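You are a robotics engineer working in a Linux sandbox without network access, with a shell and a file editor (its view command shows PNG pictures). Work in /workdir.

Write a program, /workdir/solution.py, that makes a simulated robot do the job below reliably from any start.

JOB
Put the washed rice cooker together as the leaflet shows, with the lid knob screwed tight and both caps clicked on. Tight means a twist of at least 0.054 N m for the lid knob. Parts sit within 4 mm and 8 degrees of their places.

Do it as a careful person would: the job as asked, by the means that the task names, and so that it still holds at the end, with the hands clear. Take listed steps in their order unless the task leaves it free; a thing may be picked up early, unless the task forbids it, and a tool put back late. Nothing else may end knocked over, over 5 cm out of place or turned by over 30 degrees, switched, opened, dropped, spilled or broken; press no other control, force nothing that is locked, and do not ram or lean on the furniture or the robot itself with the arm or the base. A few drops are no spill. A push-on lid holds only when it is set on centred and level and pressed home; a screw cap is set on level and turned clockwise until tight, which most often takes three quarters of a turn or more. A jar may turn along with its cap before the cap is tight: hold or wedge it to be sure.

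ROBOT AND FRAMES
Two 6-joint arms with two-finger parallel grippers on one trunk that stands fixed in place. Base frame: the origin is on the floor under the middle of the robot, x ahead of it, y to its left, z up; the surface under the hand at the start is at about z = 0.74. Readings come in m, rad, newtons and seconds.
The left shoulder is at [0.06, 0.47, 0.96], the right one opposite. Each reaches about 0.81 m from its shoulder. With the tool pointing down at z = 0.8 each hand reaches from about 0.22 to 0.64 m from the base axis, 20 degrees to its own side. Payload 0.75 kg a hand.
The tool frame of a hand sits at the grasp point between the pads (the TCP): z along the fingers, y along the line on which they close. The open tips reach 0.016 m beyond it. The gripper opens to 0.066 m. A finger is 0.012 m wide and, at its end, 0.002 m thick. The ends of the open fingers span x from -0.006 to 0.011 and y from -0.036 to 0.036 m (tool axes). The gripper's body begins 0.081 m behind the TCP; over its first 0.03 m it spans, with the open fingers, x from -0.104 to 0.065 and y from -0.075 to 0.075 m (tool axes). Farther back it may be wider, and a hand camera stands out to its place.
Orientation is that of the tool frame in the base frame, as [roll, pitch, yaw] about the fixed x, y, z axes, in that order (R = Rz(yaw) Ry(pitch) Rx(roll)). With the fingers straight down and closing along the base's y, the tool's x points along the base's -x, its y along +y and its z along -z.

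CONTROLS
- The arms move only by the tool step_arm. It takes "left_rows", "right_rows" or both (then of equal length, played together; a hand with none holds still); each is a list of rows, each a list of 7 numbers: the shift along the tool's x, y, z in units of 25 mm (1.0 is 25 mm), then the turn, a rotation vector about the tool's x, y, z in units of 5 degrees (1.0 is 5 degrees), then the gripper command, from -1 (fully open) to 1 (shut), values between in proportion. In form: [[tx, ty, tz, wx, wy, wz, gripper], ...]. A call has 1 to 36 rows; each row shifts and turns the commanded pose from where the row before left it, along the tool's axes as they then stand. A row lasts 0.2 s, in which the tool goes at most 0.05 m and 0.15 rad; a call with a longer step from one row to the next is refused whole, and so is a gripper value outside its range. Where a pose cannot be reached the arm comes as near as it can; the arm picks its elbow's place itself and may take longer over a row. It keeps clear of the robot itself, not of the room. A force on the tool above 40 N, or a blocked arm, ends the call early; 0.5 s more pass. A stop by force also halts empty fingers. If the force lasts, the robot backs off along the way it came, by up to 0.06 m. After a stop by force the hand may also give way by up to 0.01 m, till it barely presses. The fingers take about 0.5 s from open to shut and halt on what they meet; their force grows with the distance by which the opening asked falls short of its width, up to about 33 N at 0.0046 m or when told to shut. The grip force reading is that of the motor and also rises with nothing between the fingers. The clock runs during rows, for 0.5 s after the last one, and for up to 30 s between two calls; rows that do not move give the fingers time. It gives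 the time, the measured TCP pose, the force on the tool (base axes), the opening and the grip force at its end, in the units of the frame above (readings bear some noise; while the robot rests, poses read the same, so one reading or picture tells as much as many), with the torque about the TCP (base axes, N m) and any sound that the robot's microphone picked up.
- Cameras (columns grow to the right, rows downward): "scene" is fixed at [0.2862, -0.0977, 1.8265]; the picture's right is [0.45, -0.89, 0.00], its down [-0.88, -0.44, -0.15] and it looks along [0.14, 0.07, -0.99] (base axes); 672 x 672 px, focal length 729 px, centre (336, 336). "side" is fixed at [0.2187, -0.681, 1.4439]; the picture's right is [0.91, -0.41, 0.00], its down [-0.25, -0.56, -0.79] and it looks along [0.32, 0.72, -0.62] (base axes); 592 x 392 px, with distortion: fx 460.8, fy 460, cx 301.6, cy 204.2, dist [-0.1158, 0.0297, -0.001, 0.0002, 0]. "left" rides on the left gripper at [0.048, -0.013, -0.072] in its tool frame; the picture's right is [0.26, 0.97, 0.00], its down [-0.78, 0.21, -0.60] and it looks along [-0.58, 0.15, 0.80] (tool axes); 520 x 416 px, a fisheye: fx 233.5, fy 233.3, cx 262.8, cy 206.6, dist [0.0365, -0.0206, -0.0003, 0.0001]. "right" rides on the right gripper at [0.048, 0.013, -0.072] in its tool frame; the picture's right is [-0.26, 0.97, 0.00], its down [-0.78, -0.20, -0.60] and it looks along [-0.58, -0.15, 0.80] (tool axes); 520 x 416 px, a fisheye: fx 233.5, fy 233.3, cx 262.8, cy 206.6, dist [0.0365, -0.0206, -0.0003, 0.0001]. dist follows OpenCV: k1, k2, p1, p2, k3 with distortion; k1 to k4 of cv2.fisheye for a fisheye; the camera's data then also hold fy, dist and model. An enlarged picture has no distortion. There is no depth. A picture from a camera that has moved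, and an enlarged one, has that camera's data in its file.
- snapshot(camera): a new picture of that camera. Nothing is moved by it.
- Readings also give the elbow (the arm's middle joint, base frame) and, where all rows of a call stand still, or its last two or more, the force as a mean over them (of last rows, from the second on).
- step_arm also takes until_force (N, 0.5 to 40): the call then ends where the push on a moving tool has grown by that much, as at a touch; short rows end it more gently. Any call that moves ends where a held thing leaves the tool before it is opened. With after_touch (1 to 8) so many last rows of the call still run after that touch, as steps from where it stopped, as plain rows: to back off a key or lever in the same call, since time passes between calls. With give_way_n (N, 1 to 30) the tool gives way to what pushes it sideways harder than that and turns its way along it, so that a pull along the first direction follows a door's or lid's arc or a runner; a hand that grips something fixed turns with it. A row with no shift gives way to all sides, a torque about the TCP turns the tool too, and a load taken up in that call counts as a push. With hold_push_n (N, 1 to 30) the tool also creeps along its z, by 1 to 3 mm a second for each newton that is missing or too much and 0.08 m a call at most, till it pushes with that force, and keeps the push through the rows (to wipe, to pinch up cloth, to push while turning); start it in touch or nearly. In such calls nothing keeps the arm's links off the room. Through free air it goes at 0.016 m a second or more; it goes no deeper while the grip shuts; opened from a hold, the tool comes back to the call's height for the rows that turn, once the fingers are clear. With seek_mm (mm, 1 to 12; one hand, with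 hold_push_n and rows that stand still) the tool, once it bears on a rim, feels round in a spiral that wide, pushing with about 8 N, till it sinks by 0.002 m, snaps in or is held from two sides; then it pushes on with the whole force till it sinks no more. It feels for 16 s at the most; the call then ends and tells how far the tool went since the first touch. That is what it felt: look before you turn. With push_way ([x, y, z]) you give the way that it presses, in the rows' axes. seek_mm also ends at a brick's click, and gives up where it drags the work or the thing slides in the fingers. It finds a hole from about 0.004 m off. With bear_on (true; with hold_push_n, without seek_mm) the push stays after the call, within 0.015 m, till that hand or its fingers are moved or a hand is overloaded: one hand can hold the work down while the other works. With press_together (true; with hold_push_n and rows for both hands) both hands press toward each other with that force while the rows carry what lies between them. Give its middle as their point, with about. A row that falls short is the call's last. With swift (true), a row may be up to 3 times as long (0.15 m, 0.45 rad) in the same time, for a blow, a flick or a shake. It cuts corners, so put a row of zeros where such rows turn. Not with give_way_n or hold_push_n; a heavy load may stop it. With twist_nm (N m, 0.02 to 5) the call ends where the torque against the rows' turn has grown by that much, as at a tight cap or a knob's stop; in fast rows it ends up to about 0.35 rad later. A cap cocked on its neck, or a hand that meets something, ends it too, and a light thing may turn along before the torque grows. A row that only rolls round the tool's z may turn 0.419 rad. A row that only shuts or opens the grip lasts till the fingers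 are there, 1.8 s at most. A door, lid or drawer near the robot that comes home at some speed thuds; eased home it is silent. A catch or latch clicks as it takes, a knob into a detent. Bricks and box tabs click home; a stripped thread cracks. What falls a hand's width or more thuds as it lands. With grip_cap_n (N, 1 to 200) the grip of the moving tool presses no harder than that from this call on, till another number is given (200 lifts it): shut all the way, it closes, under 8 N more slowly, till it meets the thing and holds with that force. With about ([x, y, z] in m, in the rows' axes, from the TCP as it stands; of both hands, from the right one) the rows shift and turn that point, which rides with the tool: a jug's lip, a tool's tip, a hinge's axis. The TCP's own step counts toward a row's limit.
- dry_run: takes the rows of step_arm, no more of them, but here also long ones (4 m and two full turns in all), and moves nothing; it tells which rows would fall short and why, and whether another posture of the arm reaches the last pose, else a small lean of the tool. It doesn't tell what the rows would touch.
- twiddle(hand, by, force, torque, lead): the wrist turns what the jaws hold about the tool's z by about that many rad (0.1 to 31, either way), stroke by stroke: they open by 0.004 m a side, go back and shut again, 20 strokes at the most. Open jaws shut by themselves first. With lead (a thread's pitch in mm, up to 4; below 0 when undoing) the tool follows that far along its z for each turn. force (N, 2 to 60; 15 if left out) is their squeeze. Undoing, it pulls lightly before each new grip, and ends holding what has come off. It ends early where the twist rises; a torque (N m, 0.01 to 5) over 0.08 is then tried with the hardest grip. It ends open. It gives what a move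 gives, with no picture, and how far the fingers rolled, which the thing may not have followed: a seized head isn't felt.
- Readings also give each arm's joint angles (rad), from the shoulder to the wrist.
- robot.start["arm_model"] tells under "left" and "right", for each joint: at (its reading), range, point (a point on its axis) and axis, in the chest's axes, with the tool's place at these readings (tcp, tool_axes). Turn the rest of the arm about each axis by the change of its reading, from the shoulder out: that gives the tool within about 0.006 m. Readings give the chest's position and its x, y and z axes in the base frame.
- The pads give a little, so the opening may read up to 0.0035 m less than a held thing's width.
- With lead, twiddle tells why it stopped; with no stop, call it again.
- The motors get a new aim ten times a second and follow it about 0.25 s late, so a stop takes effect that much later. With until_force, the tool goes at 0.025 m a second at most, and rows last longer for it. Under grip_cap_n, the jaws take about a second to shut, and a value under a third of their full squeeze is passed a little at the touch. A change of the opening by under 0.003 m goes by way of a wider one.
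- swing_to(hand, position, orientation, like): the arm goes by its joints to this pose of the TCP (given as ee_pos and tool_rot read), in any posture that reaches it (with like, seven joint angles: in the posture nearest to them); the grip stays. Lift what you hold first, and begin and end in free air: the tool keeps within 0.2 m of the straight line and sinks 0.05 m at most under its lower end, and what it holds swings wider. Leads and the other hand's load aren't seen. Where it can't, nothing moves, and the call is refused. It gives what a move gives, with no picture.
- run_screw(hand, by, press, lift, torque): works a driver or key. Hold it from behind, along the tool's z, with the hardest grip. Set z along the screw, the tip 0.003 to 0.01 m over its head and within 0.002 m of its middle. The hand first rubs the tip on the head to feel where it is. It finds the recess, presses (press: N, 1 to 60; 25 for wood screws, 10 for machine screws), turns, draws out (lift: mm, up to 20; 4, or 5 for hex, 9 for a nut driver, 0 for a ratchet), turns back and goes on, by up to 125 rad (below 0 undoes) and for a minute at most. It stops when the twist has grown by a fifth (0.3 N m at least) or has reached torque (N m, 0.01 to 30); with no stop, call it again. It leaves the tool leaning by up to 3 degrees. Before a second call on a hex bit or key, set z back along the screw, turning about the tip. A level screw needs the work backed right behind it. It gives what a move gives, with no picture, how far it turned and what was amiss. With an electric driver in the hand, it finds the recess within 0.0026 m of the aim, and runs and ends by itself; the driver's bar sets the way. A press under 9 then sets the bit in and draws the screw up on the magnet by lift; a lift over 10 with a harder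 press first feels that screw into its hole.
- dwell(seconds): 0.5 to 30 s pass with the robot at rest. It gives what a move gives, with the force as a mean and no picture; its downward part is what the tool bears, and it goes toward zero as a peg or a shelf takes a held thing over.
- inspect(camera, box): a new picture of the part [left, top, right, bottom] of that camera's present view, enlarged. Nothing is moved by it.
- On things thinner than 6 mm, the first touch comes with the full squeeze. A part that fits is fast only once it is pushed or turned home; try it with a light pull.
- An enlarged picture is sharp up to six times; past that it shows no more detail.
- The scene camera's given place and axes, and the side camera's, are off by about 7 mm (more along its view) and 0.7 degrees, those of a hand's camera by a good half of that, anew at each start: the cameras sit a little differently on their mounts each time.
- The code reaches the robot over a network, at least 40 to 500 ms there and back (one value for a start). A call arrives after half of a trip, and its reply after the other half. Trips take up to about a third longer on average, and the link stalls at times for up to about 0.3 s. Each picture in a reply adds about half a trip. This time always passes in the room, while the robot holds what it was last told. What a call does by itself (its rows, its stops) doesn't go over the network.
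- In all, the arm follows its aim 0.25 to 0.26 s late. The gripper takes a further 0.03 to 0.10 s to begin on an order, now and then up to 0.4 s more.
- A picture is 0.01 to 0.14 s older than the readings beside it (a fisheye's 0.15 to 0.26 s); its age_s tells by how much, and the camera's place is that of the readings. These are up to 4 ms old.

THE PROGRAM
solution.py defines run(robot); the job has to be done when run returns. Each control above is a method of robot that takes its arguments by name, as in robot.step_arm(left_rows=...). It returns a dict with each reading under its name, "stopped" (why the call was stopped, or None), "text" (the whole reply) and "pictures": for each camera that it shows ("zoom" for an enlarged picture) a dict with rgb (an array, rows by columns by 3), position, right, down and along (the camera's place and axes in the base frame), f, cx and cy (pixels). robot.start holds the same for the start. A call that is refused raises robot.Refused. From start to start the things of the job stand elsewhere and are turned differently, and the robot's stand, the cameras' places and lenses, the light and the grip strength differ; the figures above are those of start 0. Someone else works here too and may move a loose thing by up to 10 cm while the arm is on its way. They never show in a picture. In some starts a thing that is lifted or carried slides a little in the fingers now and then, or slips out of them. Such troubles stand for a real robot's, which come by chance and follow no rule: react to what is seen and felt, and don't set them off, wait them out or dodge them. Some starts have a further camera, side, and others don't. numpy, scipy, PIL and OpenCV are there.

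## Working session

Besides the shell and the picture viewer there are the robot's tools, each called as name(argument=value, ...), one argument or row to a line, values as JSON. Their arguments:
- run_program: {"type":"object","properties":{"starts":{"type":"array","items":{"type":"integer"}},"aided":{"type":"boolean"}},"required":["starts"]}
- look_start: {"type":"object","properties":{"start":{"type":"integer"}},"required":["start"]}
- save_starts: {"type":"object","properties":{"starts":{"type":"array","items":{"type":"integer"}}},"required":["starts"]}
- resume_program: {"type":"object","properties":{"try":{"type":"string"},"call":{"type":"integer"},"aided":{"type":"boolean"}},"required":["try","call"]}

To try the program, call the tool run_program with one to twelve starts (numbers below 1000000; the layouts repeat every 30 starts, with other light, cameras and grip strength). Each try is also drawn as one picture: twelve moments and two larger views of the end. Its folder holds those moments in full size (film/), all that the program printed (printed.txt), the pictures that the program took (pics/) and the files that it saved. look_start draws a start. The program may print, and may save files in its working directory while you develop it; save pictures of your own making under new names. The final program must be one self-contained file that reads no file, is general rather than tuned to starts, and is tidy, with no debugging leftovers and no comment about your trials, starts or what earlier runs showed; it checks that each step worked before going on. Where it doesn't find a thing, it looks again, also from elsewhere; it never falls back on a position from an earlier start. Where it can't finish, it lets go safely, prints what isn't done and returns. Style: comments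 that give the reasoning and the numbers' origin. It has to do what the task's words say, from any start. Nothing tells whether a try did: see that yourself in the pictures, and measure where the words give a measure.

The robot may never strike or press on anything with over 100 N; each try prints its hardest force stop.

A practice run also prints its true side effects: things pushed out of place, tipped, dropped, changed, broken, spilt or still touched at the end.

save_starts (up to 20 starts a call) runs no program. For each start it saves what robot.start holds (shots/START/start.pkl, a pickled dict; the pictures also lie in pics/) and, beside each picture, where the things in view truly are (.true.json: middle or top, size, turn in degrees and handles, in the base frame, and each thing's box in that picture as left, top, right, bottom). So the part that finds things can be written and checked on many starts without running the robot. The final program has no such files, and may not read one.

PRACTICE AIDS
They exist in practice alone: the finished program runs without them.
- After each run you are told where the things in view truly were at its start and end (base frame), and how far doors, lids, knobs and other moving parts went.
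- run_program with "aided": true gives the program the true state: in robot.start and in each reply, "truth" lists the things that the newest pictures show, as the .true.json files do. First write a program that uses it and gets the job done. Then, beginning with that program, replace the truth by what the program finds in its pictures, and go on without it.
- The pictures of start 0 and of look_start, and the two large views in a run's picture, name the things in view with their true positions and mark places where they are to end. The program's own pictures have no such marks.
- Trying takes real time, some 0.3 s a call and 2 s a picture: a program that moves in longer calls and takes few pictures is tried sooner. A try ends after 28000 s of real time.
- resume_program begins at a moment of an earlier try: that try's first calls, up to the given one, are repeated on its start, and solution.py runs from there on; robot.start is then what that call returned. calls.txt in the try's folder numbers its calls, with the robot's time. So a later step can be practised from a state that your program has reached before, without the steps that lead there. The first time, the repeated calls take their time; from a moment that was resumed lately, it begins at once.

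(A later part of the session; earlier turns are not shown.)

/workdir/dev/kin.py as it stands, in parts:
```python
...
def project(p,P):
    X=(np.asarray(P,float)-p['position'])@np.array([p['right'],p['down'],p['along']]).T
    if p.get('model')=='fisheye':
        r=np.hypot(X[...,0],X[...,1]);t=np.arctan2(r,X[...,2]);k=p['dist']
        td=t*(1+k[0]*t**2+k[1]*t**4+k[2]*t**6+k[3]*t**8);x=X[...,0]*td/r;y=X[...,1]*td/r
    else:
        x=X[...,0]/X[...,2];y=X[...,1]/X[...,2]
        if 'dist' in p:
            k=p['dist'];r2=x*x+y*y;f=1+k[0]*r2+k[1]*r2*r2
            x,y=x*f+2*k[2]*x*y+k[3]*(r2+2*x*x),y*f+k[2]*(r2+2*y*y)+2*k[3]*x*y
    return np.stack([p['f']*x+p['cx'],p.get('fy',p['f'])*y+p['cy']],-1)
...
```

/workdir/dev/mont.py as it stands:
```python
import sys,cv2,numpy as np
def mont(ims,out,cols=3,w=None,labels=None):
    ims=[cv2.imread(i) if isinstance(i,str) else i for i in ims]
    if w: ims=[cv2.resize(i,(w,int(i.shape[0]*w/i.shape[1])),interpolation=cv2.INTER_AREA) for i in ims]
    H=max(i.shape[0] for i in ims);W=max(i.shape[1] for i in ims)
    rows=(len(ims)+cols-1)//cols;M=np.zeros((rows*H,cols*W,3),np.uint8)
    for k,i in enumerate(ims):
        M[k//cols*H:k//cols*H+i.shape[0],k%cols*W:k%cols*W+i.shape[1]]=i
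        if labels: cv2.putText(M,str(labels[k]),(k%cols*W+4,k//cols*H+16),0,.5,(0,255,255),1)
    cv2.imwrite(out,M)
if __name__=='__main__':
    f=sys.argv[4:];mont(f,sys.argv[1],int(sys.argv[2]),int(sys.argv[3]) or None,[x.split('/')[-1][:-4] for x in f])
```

run_program(
  starts=[0],
  aided=true,
)

```text
start 0: the program ran to its end; ended at 188 s after 155 calls; force stops 0; side effects: none; picture: runs/006_start0/film.png
truly, at the start (base frame, m): inner pot middle [0.536, 0.279, 0.789], turned -90.0 degrees; steam basket middle [0.369, 0.279, 0.768], turned -90.0 degrees; cooker lid middle [0.623, -0.178, 0.768], turned 93.0 degrees; drip cup middle [0.352, 0.161, 0.769], turned 36.0 degrees; paddle holder middle [0.337, -0.057, 0.771], turned 12.0 degrees; rice paddle middle [0.356, -0.222, 0.824], turned -90.0 degrees; lid knob middle [0.262, 0.022, 0.755], turned 96.0 degrees; vent cap middle [0.406, -0.237, 0.757], turned -154.0 degrees; switch cap middle [0.265, 0.226, 0.748], turned -109.0 degrees; rice cooker middle [0.501, 0.065, 0.802], turned -90.0 degrees; walnut board middle [0.451, 0.054, 0.761], turned -90.0 degrees; tamari flask middle [0.316, -0.355, 0.756], turned -87.0 degrees; mirin flask middle [0.391, -0.355, 0.756], turned -94.0 degrees; starch packet middle [0.471, -0.353, 0.758], turned -85.0 degrees; sesame tin middle [0.556, -0.31, 0.759], turned -82.0 degrees
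truly, at the end (base frame, m): inner pot middle [0.536, 0.279, 0.789], turned -90.0 degrees; steam basket middle [0.369, 0.279, 0.768], turned -90.0 degrees; cooker lid middle [0.623, -0.178, 0.768], turned 93.0 degrees; drip cup middle [0.352, 0.161, 0.769], turned 36.0 degrees; paddle holder middle [0.337, -0.057, 0.771], turned 12.0 degrees; rice paddle middle [0.356, -0.222, 0.824], turned -90.0 degrees; lid knob middle [0.262, 0.022, 0.755], turned 96.0 degrees; vent cap middle [0.406, -0.237, 0.757], turned -154.0 degrees; switch cap middle [0.265, 0.226, 0.748], turned -109.0 degrees; tamari flask middle [0.316, -0.355, 0.756], turned -87.0 degrees; mirin flask middle [0.391, -0.355, 0.756], turned -94.0 degrees; brown carton left bottom flap middle [0.336, -0.525, 0.748], turned to 0.0 degrees (shut 90.0, open 0.0); brown carton front bottom flap middle [0.332, -0.555, 0.742], turned to 0.0 degrees (shut 90.0, open 0.0); dinner tray middle [0.394, 0.534, 0.749], turned -90.0 degrees; starch packet middle [0.471, -0.353, 0.758], turned -85.0 degrees; brown carton left wall middle [0.416, -0.525, 0.748], turned to 2.0 degrees (shut 90.0, open 0.0)
truly, parts that move: brown carton left bottom flap turns from 90 (shut) to 0 (open) degrees: 0 at the start, 0 to 0 on the way, 0 at the end; brown carton front bottom flap turns from 90 (shut) to 0 (open) degrees: 0 at the start, 0 to 0 on the way, 0 at the end; brown carton left wall turns from 90 (shut) to 0 (open) degrees: 2 at the start, 2 to 2 on the way, 2 at the end
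no tongue 90 0
```

```bash
cd /workdir; cat > dev/show.py <<'EOF'
import sys,pickle,cv2,glob
sys.path.insert(0,'/workdir/dev')
from mont import mont
run=glob.glob(f'/workdir/runs/{sys.argv[1]}*')[0];tags=sys.argv[2].split(',');w=int(sys.argv[3]);cols=int(sys.argv[4])
st,log=pickle.load(open(run+'/log.pkl','rb'))
L=[e for e in log if e[0]=='pic' and e[6] in tags and e[2] is not None]
mont([e[3]['rgb'][:,:,::-1] for e in L],'/workdir/v/a.png',cols,w,[f'{e[7]} {e[1]} {e[6]}' for e in L])
EOF
python3 dev/show.py 006 'switch cap,lid knob,drip cup' 380 4
```

```text
(no output)
```

View /workdir/v/a.png

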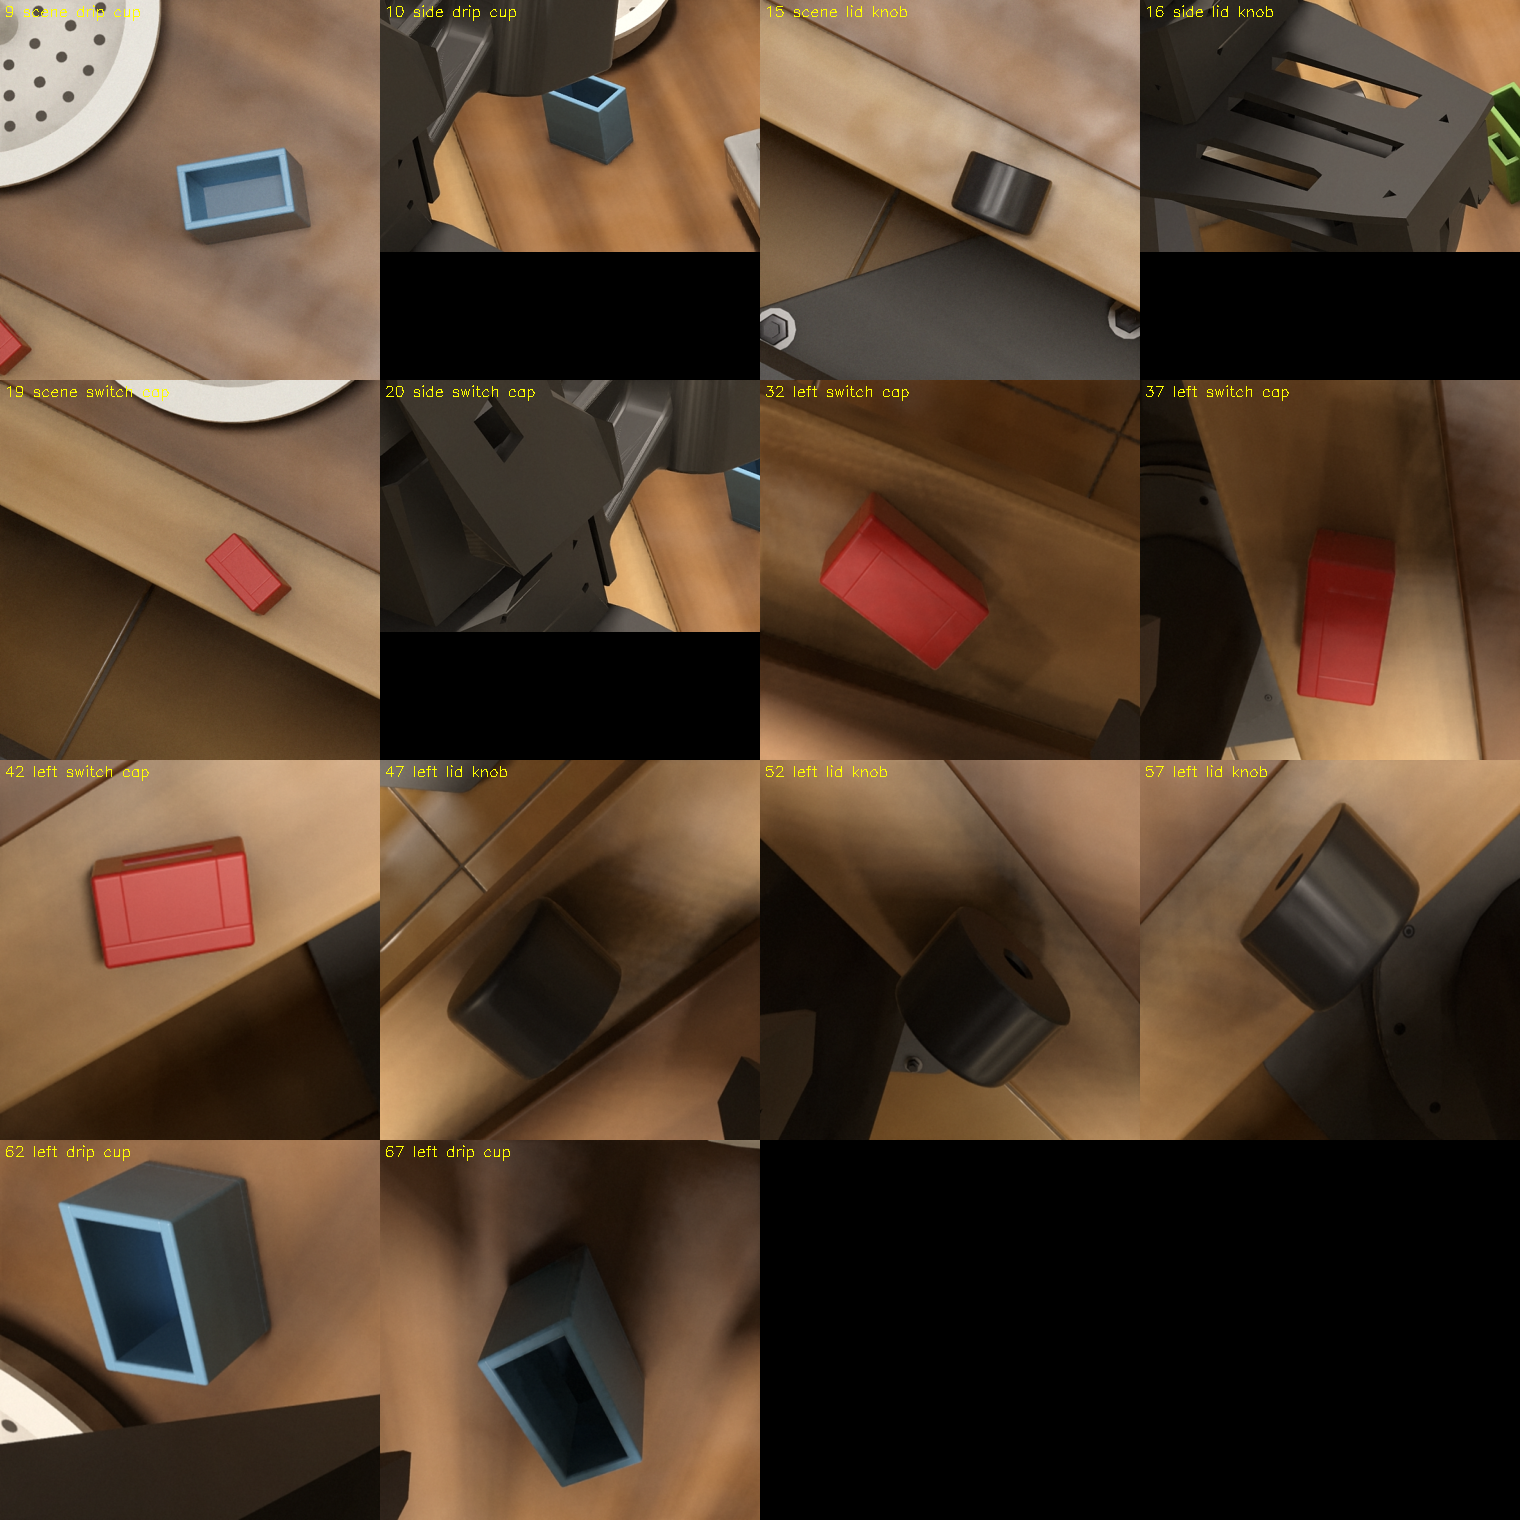

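```bash
cd /workdir; python3 dev/show.py 006 'blade,tray,tongue,paddle holder' 380 4; cp v/a.png v/b.png;  python3 dev/show.py 006 'cooker lid,steam basket,inner pot,rice paddle' 380 4
```

```text
(no output)
```

View /workdir/v/b.png

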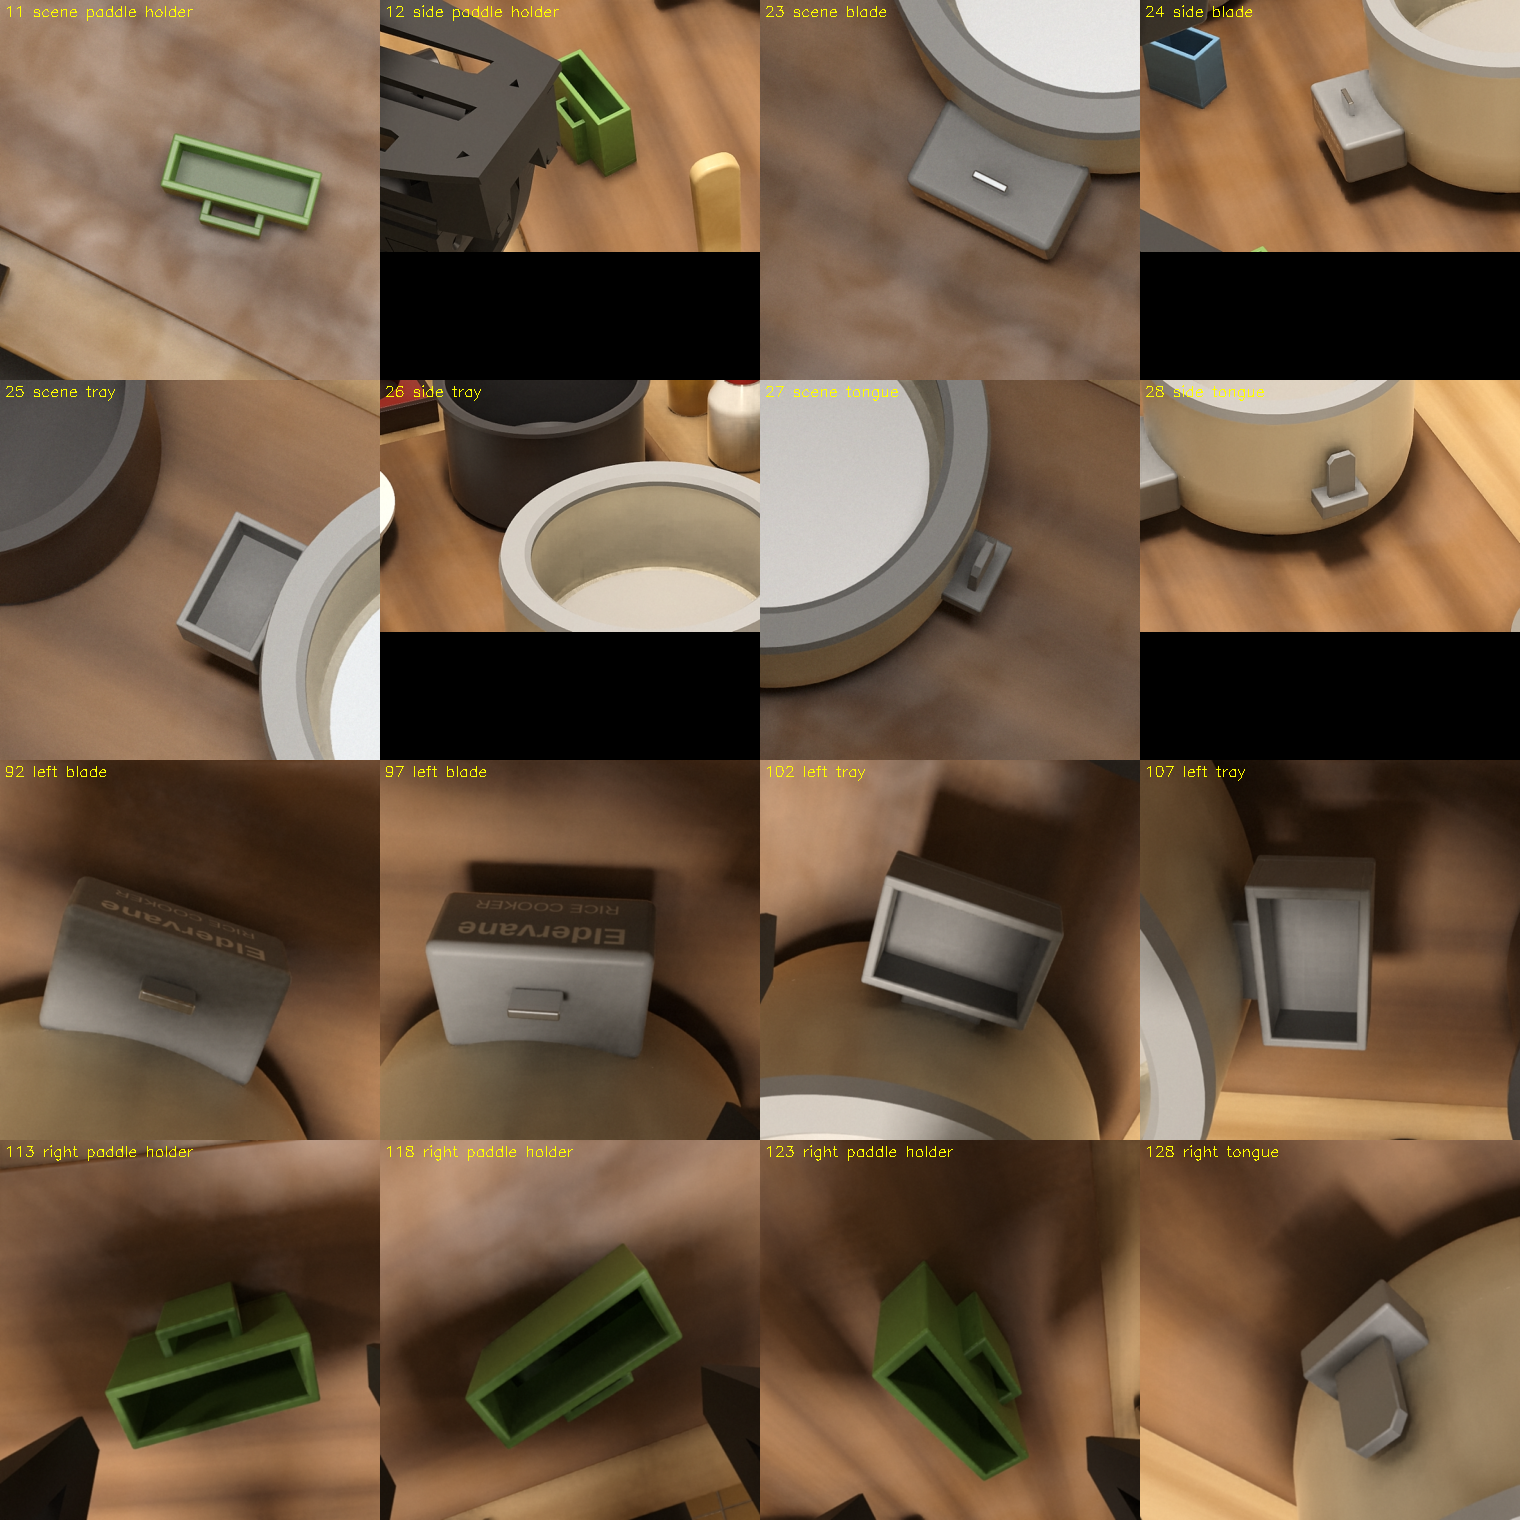

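View /workdir/v/a.png

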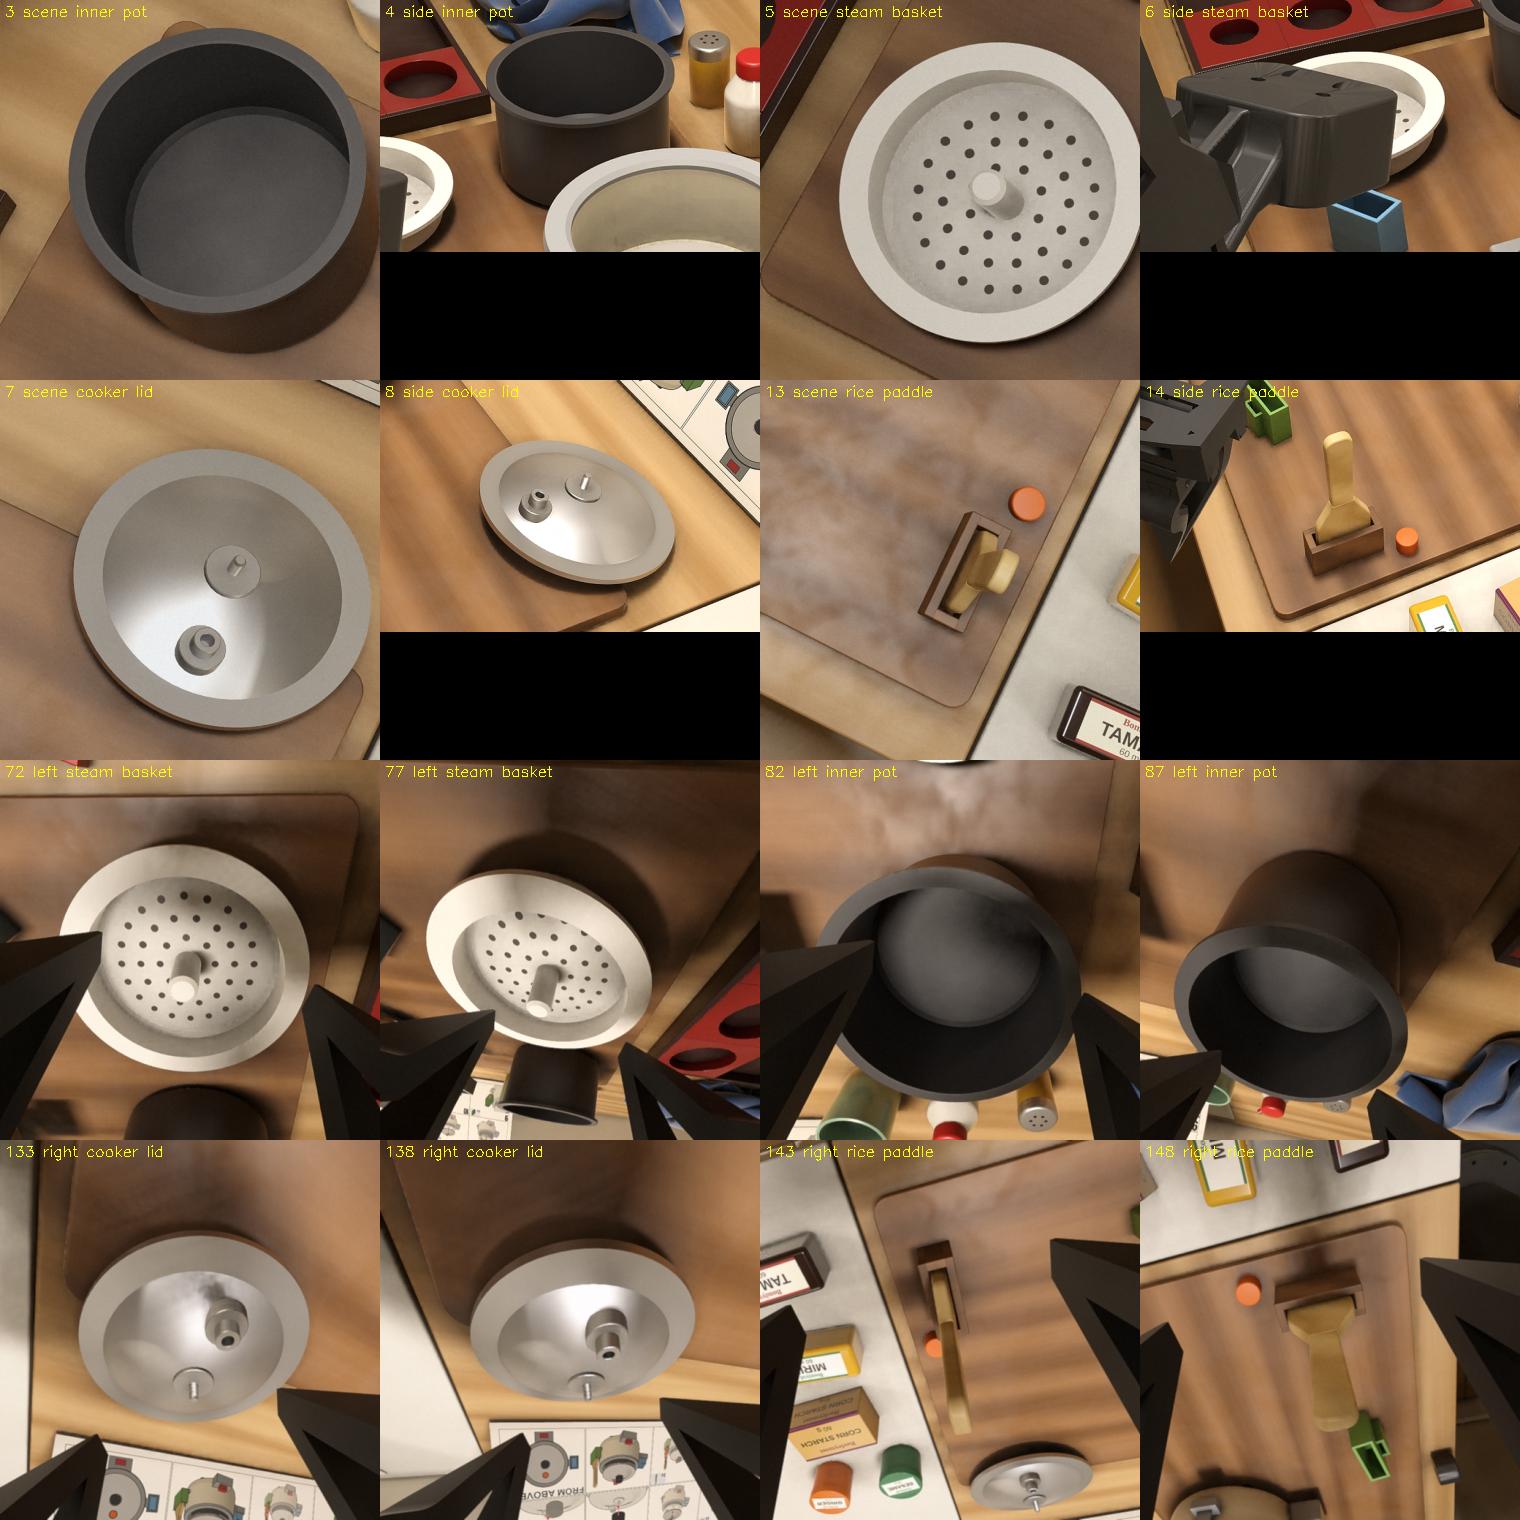

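```bash
cd /workdir; mkdir -p src; cat > src/10_math.py <<'EOF'
import itertools

import cv2
import numpy as np
from scipy.spatial.transform import Rotation

MM = 1e-3
DEG = np.pi / 180
X, Y, Z = np.eye(3)


# ---------------------------------------------------------------- poses

def turn(vector):
    return cv2.Rodrigues(np.asarray(vector, float))[0]


def turn_vector(matrix):
    return Rotation.from_matrix(matrix[:3, :3]).as_rotvec()


def frame(rotation=np.eye(3), place=(0, 0, 0)):
    pose = np.eye(4)
    pose[:3, :3], pose[:3, 3] = rotation, place
    return pose


def shift(vector):
    return frame(place=vector)


def spin(vector):
    return frame(turn(vector))


def inverse(pose):
    return frame(pose[:3, :3].T, -pose[:3, :3].T @ pose[:3, 3])


def carry(pose, points):
    return np.asarray(points, float) @ pose[:3, :3].T + pose[:3, 3]


def nudged(pose, step):
    """The pose shifted by step[:3] and turned about its own origin by step[3:], in the outer axes."""
    return frame(turn(step[3:]) @ pose[:3, :3], pose[:3, 3] + step[:3])


def gap(a, b):
    """The step that takes pose a to pose b (see nudged)."""
    return np.r_[b[:3, 3] - a[:3, 3], turn_vector(b[:3, :3] @ a[:3, :3].T)]


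def norm(vectors):
    return np.linalg.norm(vectors, axis=-1)


def unit(vectors):
    return vectors / (norm(vectors)[..., None] + 1e-12)


def dot(a, b):
    return (a * b).sum(-1)


def heading(vector):
    return np.arctan2(vector[1], vector[0])


def wrap(angle, period=2 * np.pi):
    return (angle + period / 2) % period - period / 2


def tilt(pose):
    return np.arccos(np.clip(pose[2, 2], -1, 1))

EOF
cat > src/20_shape.py <<'EOF'

# ---------------------------------------------------------------- shapes

def cuboid(x0, x1, y0, y1, z0, z1):
    return [[(x0, y0, z), (x1, y0, z), (x1, y1, z), (x0, y1, z)] for z in (z0, z1)]


class Shape:
    """A rigid thing as the edges that a picture shows of it and the solids that hide them.

    Sizes are given in mm. An edge sample is a row of: point, tangent, the normals of the two faces
    that meet there, and the radius to which the edge is rounded.
    """

    def __init__(self):
        self.edges, self.blocks, self.cones = np.zeros((0, 13)), [], []

    def add_edge(self, points, tangent, face_a, face_b, radius):
        columns = [np.broadcast_to(c, points.shape) for c in (points, tangent, face_a, face_b)]
        self.edges = np.vstack([self.edges, np.column_stack(columns + [np.full(len(points), radius)])])

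    def convex(self, ends, radius, spacing, sign):
        """Adds the edges of the solid between two like polygons and gives its planes."""
        a, b = np.array(ends, float) * MM
        n = len(a)
        faces = [a, b] + [np.array([a[i], a[(i + 1) % n], b[(i + 1) % n], b[i]]) for i in range(n)]
        normals = [unit(np.cross(f[1] - f[0], f[2] - f[0]) * 1e6) for f in faces]
        normals = [m * np.sign(m @ (f[0] - np.vstack([a, b]).mean(0))) for m, f in zip(normals, faces)]
        for i in range(n if spacing else 0):
            j = (i + 1) % n
            for p, q, f, g in ((a[i], a[j], 0, i + 2), (b[i], b[j], 1, i + 2), (a[j], b[j], i + 2, j + 2)):
                count = max(1, int(norm(q - p) / MM / spacing + 0.37))
                share = 0.08 + 0.84 * (np.arange(count) + 0.5) / count
                self.add_edge(p + share[:, None] * (q - p), unit(q - p), sign * normals[f], sign * normals[g],
                              radius * MM)
        return np.array([[*m, m @ f[0]] for m, f in zip(normals, faces)])

    def block(self, ends, radius=0.0, hollow=None, spacing=1.5):
        outer = self.convex(ends, radius, spacing, 1)
        inner = None
        if hollow is not None:
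            inner = self.convex(hollow, 0, spacing, -1)
            # The hollow's mouth lies in a face of the block, which is one of the faces at its edges.
            for plane in outer:
                for columns in (slice(6, 9), slice(9, 12)):
                    at_mouth = abs(self.edges[:, :3] @ plane[:3] - plane[3]) < 1e-6
                    self.edges[at_mouth & (self.edges[:, columns] @ plane[:3] < -0.999), columns] = plane[:3]
            inner[:, 3] += 0.05 * MM
        self.blocks.append((outer, inner))
        return self

    def lathe(self, profile, at=(0, 0), count=48):
        """A turned solid about z. The profile (r, z, rounding) runs outward below and inward on top.

        A corner without a rounding shows no usable edge.
        """
        corners = np.array([p[:2] for p in profile], float) * MM
        along = unit(np.diff(corners, axis=0) * 1e3)
        outward = np.column_stack([along[:, 1], -along[:, 0]])
        angle = np.arange(count) * 2 * np.pi / count
        radial = np.column_stack([np.cos(angle), np.sin(angle), 0 * angle])
        middle = np.array([*at, 0]) * MM
        for i in range(1, len(profile) - 1):
            if len(profile[i]) == 3:
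                faces = [radial * r + Z * z for r, z in outward[i - 1:i + 1]]
                self.add_edge(middle + radial * corners[i, 0] + Z * corners[i, 1], np.cross(Z, radial), *faces,
                              profile[i][2] * MM)
        self.cones += [(middle, *p, *q) for p, q in zip(corners, corners[1:])]
        return self

    def hides(self, eye, points):
        ray = points - eye
        end = 1 - 0.3 * MM / norm(ray)
        hidden = np.zeros(len(points), bool)

        def span(planes):
            rate = ray @ planes[:, :3].T + 1e-12
            meet = (planes[:, 3] - planes[:, :3] @ eye) / rate
            return (np.where(rate < 0, meet, 0).max(1).clip(0),
                    np.minimum(np.where(rate > 0, meet, 1).min(1), end))

        for outer, inner in self.blocks:
            enter, leave = span(outer)
            hit = enter < leave
            if inner is not None:
                free_from, free_to = span(inner)
                hit &= (free_from > enter) | (free_to < leave)
            hidden |= hit
        for middle, r0, z0, r1, z1 in self.cones:
            start = eye - middle
            if abs(z1 - z0) < 1e-6:
                t = (z0 - start[2]) / (ray[:, 2] + 1e-12)
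                r = norm(start[:2] + t[:, None] * ray[:, :2])
                hidden |= (t > 0) & (t < end) & ((r - r0) * (r - r1) < 0)
                continue
            slope = (r1 - r0) / (z1 - z0)
            r_start, r_rate = r0 + slope * (start[2] - z0), slope * ray[:, 2]
            a = dot(ray[:, :2], ray[:, :2]) - r_rate ** 2 + 1e-15
            b = ray[:, :2] @ start[:2] - r_start * r_rate
            square = b * b - a * (start[:2] @ start[:2] - r_start ** 2)
            for root in (-1, 1):
                t = (-b + root * np.sqrt(abs(square))) / a
                z = start[2] + t * ray[:, 2]
                hidden |= (square > 0) & (t > 0) & (t < end) & ((z - z0) * (z - z1) < 0)
        return hidden

    def outline(self, eye):
        """Edge points and tangents as seen from the eye, a point just outside of each, and whether
        the edge faces the eye at all and is a border of the silhouette."""
        point, tangent, a, b, radius = np.split(self.edges, [3, 6, 9, 12], axis=1)
        sight = unit(point - eye)
        shows_a, shows_b = dot(a, sight) < 0, dot(b, sight) < 0
        middle = unit(a + b)
        # On a rounded edge the silhouette lies where the sight line grazes the rounding.
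        graze = unit(np.cross(tangent, sight))
        graze *= np.sign(dot(graze, middle))[:, None]
        border = shows_a != shows_b
        seen = point + radius * (np.where(border[:, None], graze, middle) - middle / dot(middle, a)[:, None])
        rows = [(seen, tangent, point + 0.15 * MM * middle, shows_a | shows_b, border)]
        for centre, r0, z0, r1, z1 in self.cones:
            if z1 - z0 > max(2 * abs(r1 - r0), 4 * MM) and min(r0, r1) > 0:
                start = eye - centre
                cosine = (r0 + (r1 - r0) / (z1 - z0) * (start[2] - z0)) / (norm(start[:2]) + 1e-9)
                share = np.linspace(0.2, 0.8, int(np.clip((z1 - z0) / (2 * MM) + 0.37, 3, 10)))[:, None]
                for side in (-1, 1):
                    angle = heading(start) + side * np.arccos(np.clip(cosine, -1, 1))
                    radial = np.array([np.cos(angle), np.sin(angle), 0])
                    low, high = centre + r0 * radial + z0 * Z, centre + r1 * radial + z1 * Z
                    line = low + share * (high - low)
                    there = np.full(len(line), abs(cosine) < 0.95)
                    rows.append((line, 0 * line + unit(high - low), line + 0.15 * MM * radial, there, there))
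        return [np.concatenate(column) for column in zip(*rows)]

EOF
cat > src/30_view.py <<'EOF'

# ---------------------------------------------------------------- pictures

class Lens:
    """A camera's projection and its pose in the world."""

    def __init__(self, picture):
        self.size = np.array(picture['rgb'].shape[1::-1])
        self.focal = np.array([picture['f'], picture.get('fy', picture['f'])])
        self.centre = np.array([picture['cx'], picture['cy']]) - PIXEL_ORIGIN
        self.fisheye = picture.get('model') == 'fisheye'
        self.dist = np.array(picture.get('dist', np.zeros(5)), float)
        axes = np.column_stack([picture['right'], picture['down'], picture['along']])
        self.pose = frame(Rotation.from_matrix(axes).as_matrix(), picture['position'])

    @property
    def eye(self):
        return self.pose[:3, 3]

    def pixels(self, points):
        local = (points - self.eye) @ self.pose[:3, :3]
        k = self.dist
        if self.fisheye:
            off_axis = norm(local[..., :2]) + 1e-12
            angle = np.arctan2(off_axis, local[..., 2])
            flat = local[..., :2] * (angle * np.polyval([*k[3::-1], 1], angle ** 2) / off_axis)[..., None]
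        else:
            flat = local[..., :2] / np.maximum(local[..., 2:], 1e-4)
            flat = flat * np.polyval([k[1], k[0], 1], np.minimum(dot(flat, flat), 1.5))[..., None]
        return flat * self.focal + self.centre

    def rays(self, pixels):
        """Sight lines through pixels of a picture without distortion."""
        flat = (np.asarray(pixels, float) - self.centre) / self.focal
        return np.concatenate([flat, np.ones_like(flat[..., :1])], -1) @ self.pose[:3, :3].T

    def on_level(self, pixels, height):
        ray = self.rays(pixels)
        return self.eye + ray * ((height - self.eye[2]) / ray[..., 2:])

    def shows(self, pixels, margin=3):
        inside = ((pixels > margin) & (pixels < self.size - 1 - margin)).all(-1)
        if self.fisheye:
            inside &= norm(pixels - self.centre) < 1.08 * self.focal[0]  # the picture's round border
        return inside


def sample(image, pixels):
    flat = np.ascontiguousarray(pixels.reshape(len(pixels), -1, 2), np.float32)
    values = cv2.remap(image, flat, None, cv2.INTER_LINEAR, borderMode=cv2.BORDER_REPLICATE)
    return values.reshape(pixels.shape[:-1] + image.shape[2:])


class View(Lens):
    """A picture prepared for finding edges. `screens` lists (shape, pose) of what may stand in the way."""

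    def __init__(self, picture):
        super().__init__(picture)
        self.rgb = np.ascontiguousarray(picture['rgb'])
        self.screens = []
        # In the logarithm an edge in shadow is as strong as in the light; the offset keeps the grain down.
        self.tone = np.log(cv2.GaussianBlur(self.rgb.astype(np.float32), (0, 0), 0.8) + 14)
        self.blurred = {}

    def slopes(self, blur):
        """Gradients along columns and rows, of the brightness and of two colour differences."""
        if blur not in self.blurred:
            mix = np.array([[0.33, 0.34, 0.33], [1.0, -1.0, 0], [0.4, 0.4, -0.8]], np.float32)
            image = cv2.GaussianBlur(self.tone @ mix.T, (0, 0), blur)
            scale = np.hypot(blur, 1.2) * 2.5 / 8  # a sharp step of 1 then gives a slope of about 1
            self.blurred[blur] = [cv2.Sobel(image, -1, 1 - i, i, scale=scale) for i in (0, 1)]
        return self.blurred[blur]

    def strength(self, pixels, normals, blur):
        """How clearly an edge with these normals shows at these pixels, from 0 to nearly 1."""
        by_x, by_y = (sample(s, pixels) for s in self.slopes(blur))
        normals = normals.reshape(len(normals), *[1] * (pixels.ndim - 2), 2).astype(np.float32)
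        across = norm(by_x * normals[..., :1] + by_y * normals[..., 1:])
        along = norm(by_y * normals[..., :1] - by_x * normals[..., 1:])
        step = np.maximum(across - along, 0)
        return step / (step + EDGE_STEP)

    def edges(self, shape, pose, spacing=3.0):
        """The visible edge samples of a shape: their index, world points, pixels and normals in the picture."""
        eye = carry(inverse(pose), self.eye)
        point, tangent, outside, facing, _ = shape.outline(eye)
        world = carry(pose, point)
        pixels = self.pixels(world)
        index = np.flatnonzero(facing & self.shows(pixels))
        index = index[~shape.hides(eye, outside[index])]
        for other, place in self.screens:
            if other is not shape and len(index):
                back = inverse(place)
                index = index[~other.hides(carry(back, self.eye), carry(back @ pose, outside[index]))]
        along = unit(self.pixels(world[index] + 1e-4 * tangent[index] @ pose[:3, :3].T) - pixels[index])
        # Samples that crowd in the picture tell nothing new.
        cell = np.column_stack([pixels[index] // spacing, abs(along[:, 0]) > 0.7])
        first = np.sort(np.unique(cell, axis=0, return_index=True)[1])
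        index, along = index[first], along[first]
        return index, world[index], pixels[index], along[:, ::-1] * [1, -1]

    def match(self, pixels, normals, reach):
        """For each sample: the offset along its normal to the likeliest edge within reach, and its strength."""
        blur = 0.7 if reach < 7 else 1.5 if reach < 16 else 3.0
        offsets = np.linspace(-reach, reach, 25)
        lines = pixels[:, None] + offsets[:, None] * normals[:, None]
        aside = normals[:, None, ::-1] * [1, -1] * (1 + blur)
        profile = sum(self.strength(lines + k * aside, normals, blur) for k in (-1, 0, 1)) / 3
        left, here, right = profile[:, :-2], profile[:, 1:-1], profile[:, 2:]
        worth = here * ((here >= left) & (here > right)) * np.exp(-1.5 * (offsets[1:-1] / reach) ** 2)
        best = np.arange(len(pixels)), worth.argmax(1)
        between = (right - left)[best] / (2 * (2 * here - left - right)[best] + 1e-9)
        return offsets[1:-1][best[1]] + np.clip(between, -0.5, 0.5) * reach / 12, here[best] * (worth[best] > 0)

    def rates(self, world, normals, origin):
        """Pixels along each normal per step (see nudged) of a pose with this origin."""
        here = self.pixels(world)
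        by_shift = np.column_stack([dot(self.pixels(world + 1e-5 * axis) - here, normals) for axis in (X, Y, Z)]) / 1e-5
        return np.hstack([by_shift, np.cross(world - origin, by_shift)])

    def scale(self, point):
        """Pixels per metre at that point."""
        return self.focal[0] / norm(point - self.eye)

EOF
cat > dev/base.py <<'EOF'
import glob,pickle,sys,json,time
PIXEL_ORIGIN=0.5; EDGE_STEP=0.12
for f in ('10_math','20_shape','30_view'): exec(open(f'/workdir/src/{f}.py').read())
from mont import mont
np.set_printoptions(precision=2,suppress=True,linewidth=170)
def load(run):
    return pickle.load(open(sorted(glob.glob(f'/workdir/runs/{run}*'))[0]+'/log.pkl','rb'))
def draw(v,items,up=1,gain=1.0):
    im=cv2.resize(np.clip(v.rgb[:,:,::-1]*gain,0,255).astype(np.uint8),None,fx=up,fy=up,interpolation=cv2.INTER_CUBIC)
    for k,(s,T) in enumerate(items):
        for p in v.edges(s,T)[2]:
            cv2.circle(im,tuple(int(x) for x in ((p+.5)*up-.5)*16),16,[(0,255,255),(255,0,255),(0,255,0)][k%3],-1,cv2.LINE_AA,4)
    return im
def ortho(v,c,z,half,res=1e-4):
    n=int(2*half/res);r,u=np.mgrid[0:n,0:n]
    P=np.stack([c[0]+half-r*res,c[1]+half-u*res,np.full(u.shape,z)],-1)
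    return sample(v.rgb,v.pixels(P))[:,:,::-1].copy()
EOF
cat > t3.py <<'EOF'
import sys;sys.path.insert(0,'dev')
from base import *
st,log=load('006')
P={e[7]:e for e in log if e[0]=='pic'}
v=View(P[21][3]);print(P[21][6],P[22][6],P[21][3]['cx'],P[21][3]['f'])
im=ortho(v,[.505,.06],.85,.125,.0002)
for k in range(0,1250,50):
    im[k,::4]=(0,255,255);im[::4,k]=(0,255,255);cv2.putText(im,str(k//5),(k,12),0,.4,(0,0,255));cv2.putText(im,str(k//5),(0,k),0,.4,(0,0,255))
cv2.imwrite('v/a.png',im)
EOF
python3 t3.py
```

```text
rice cooker rice cooker 456.1 2539.6
```

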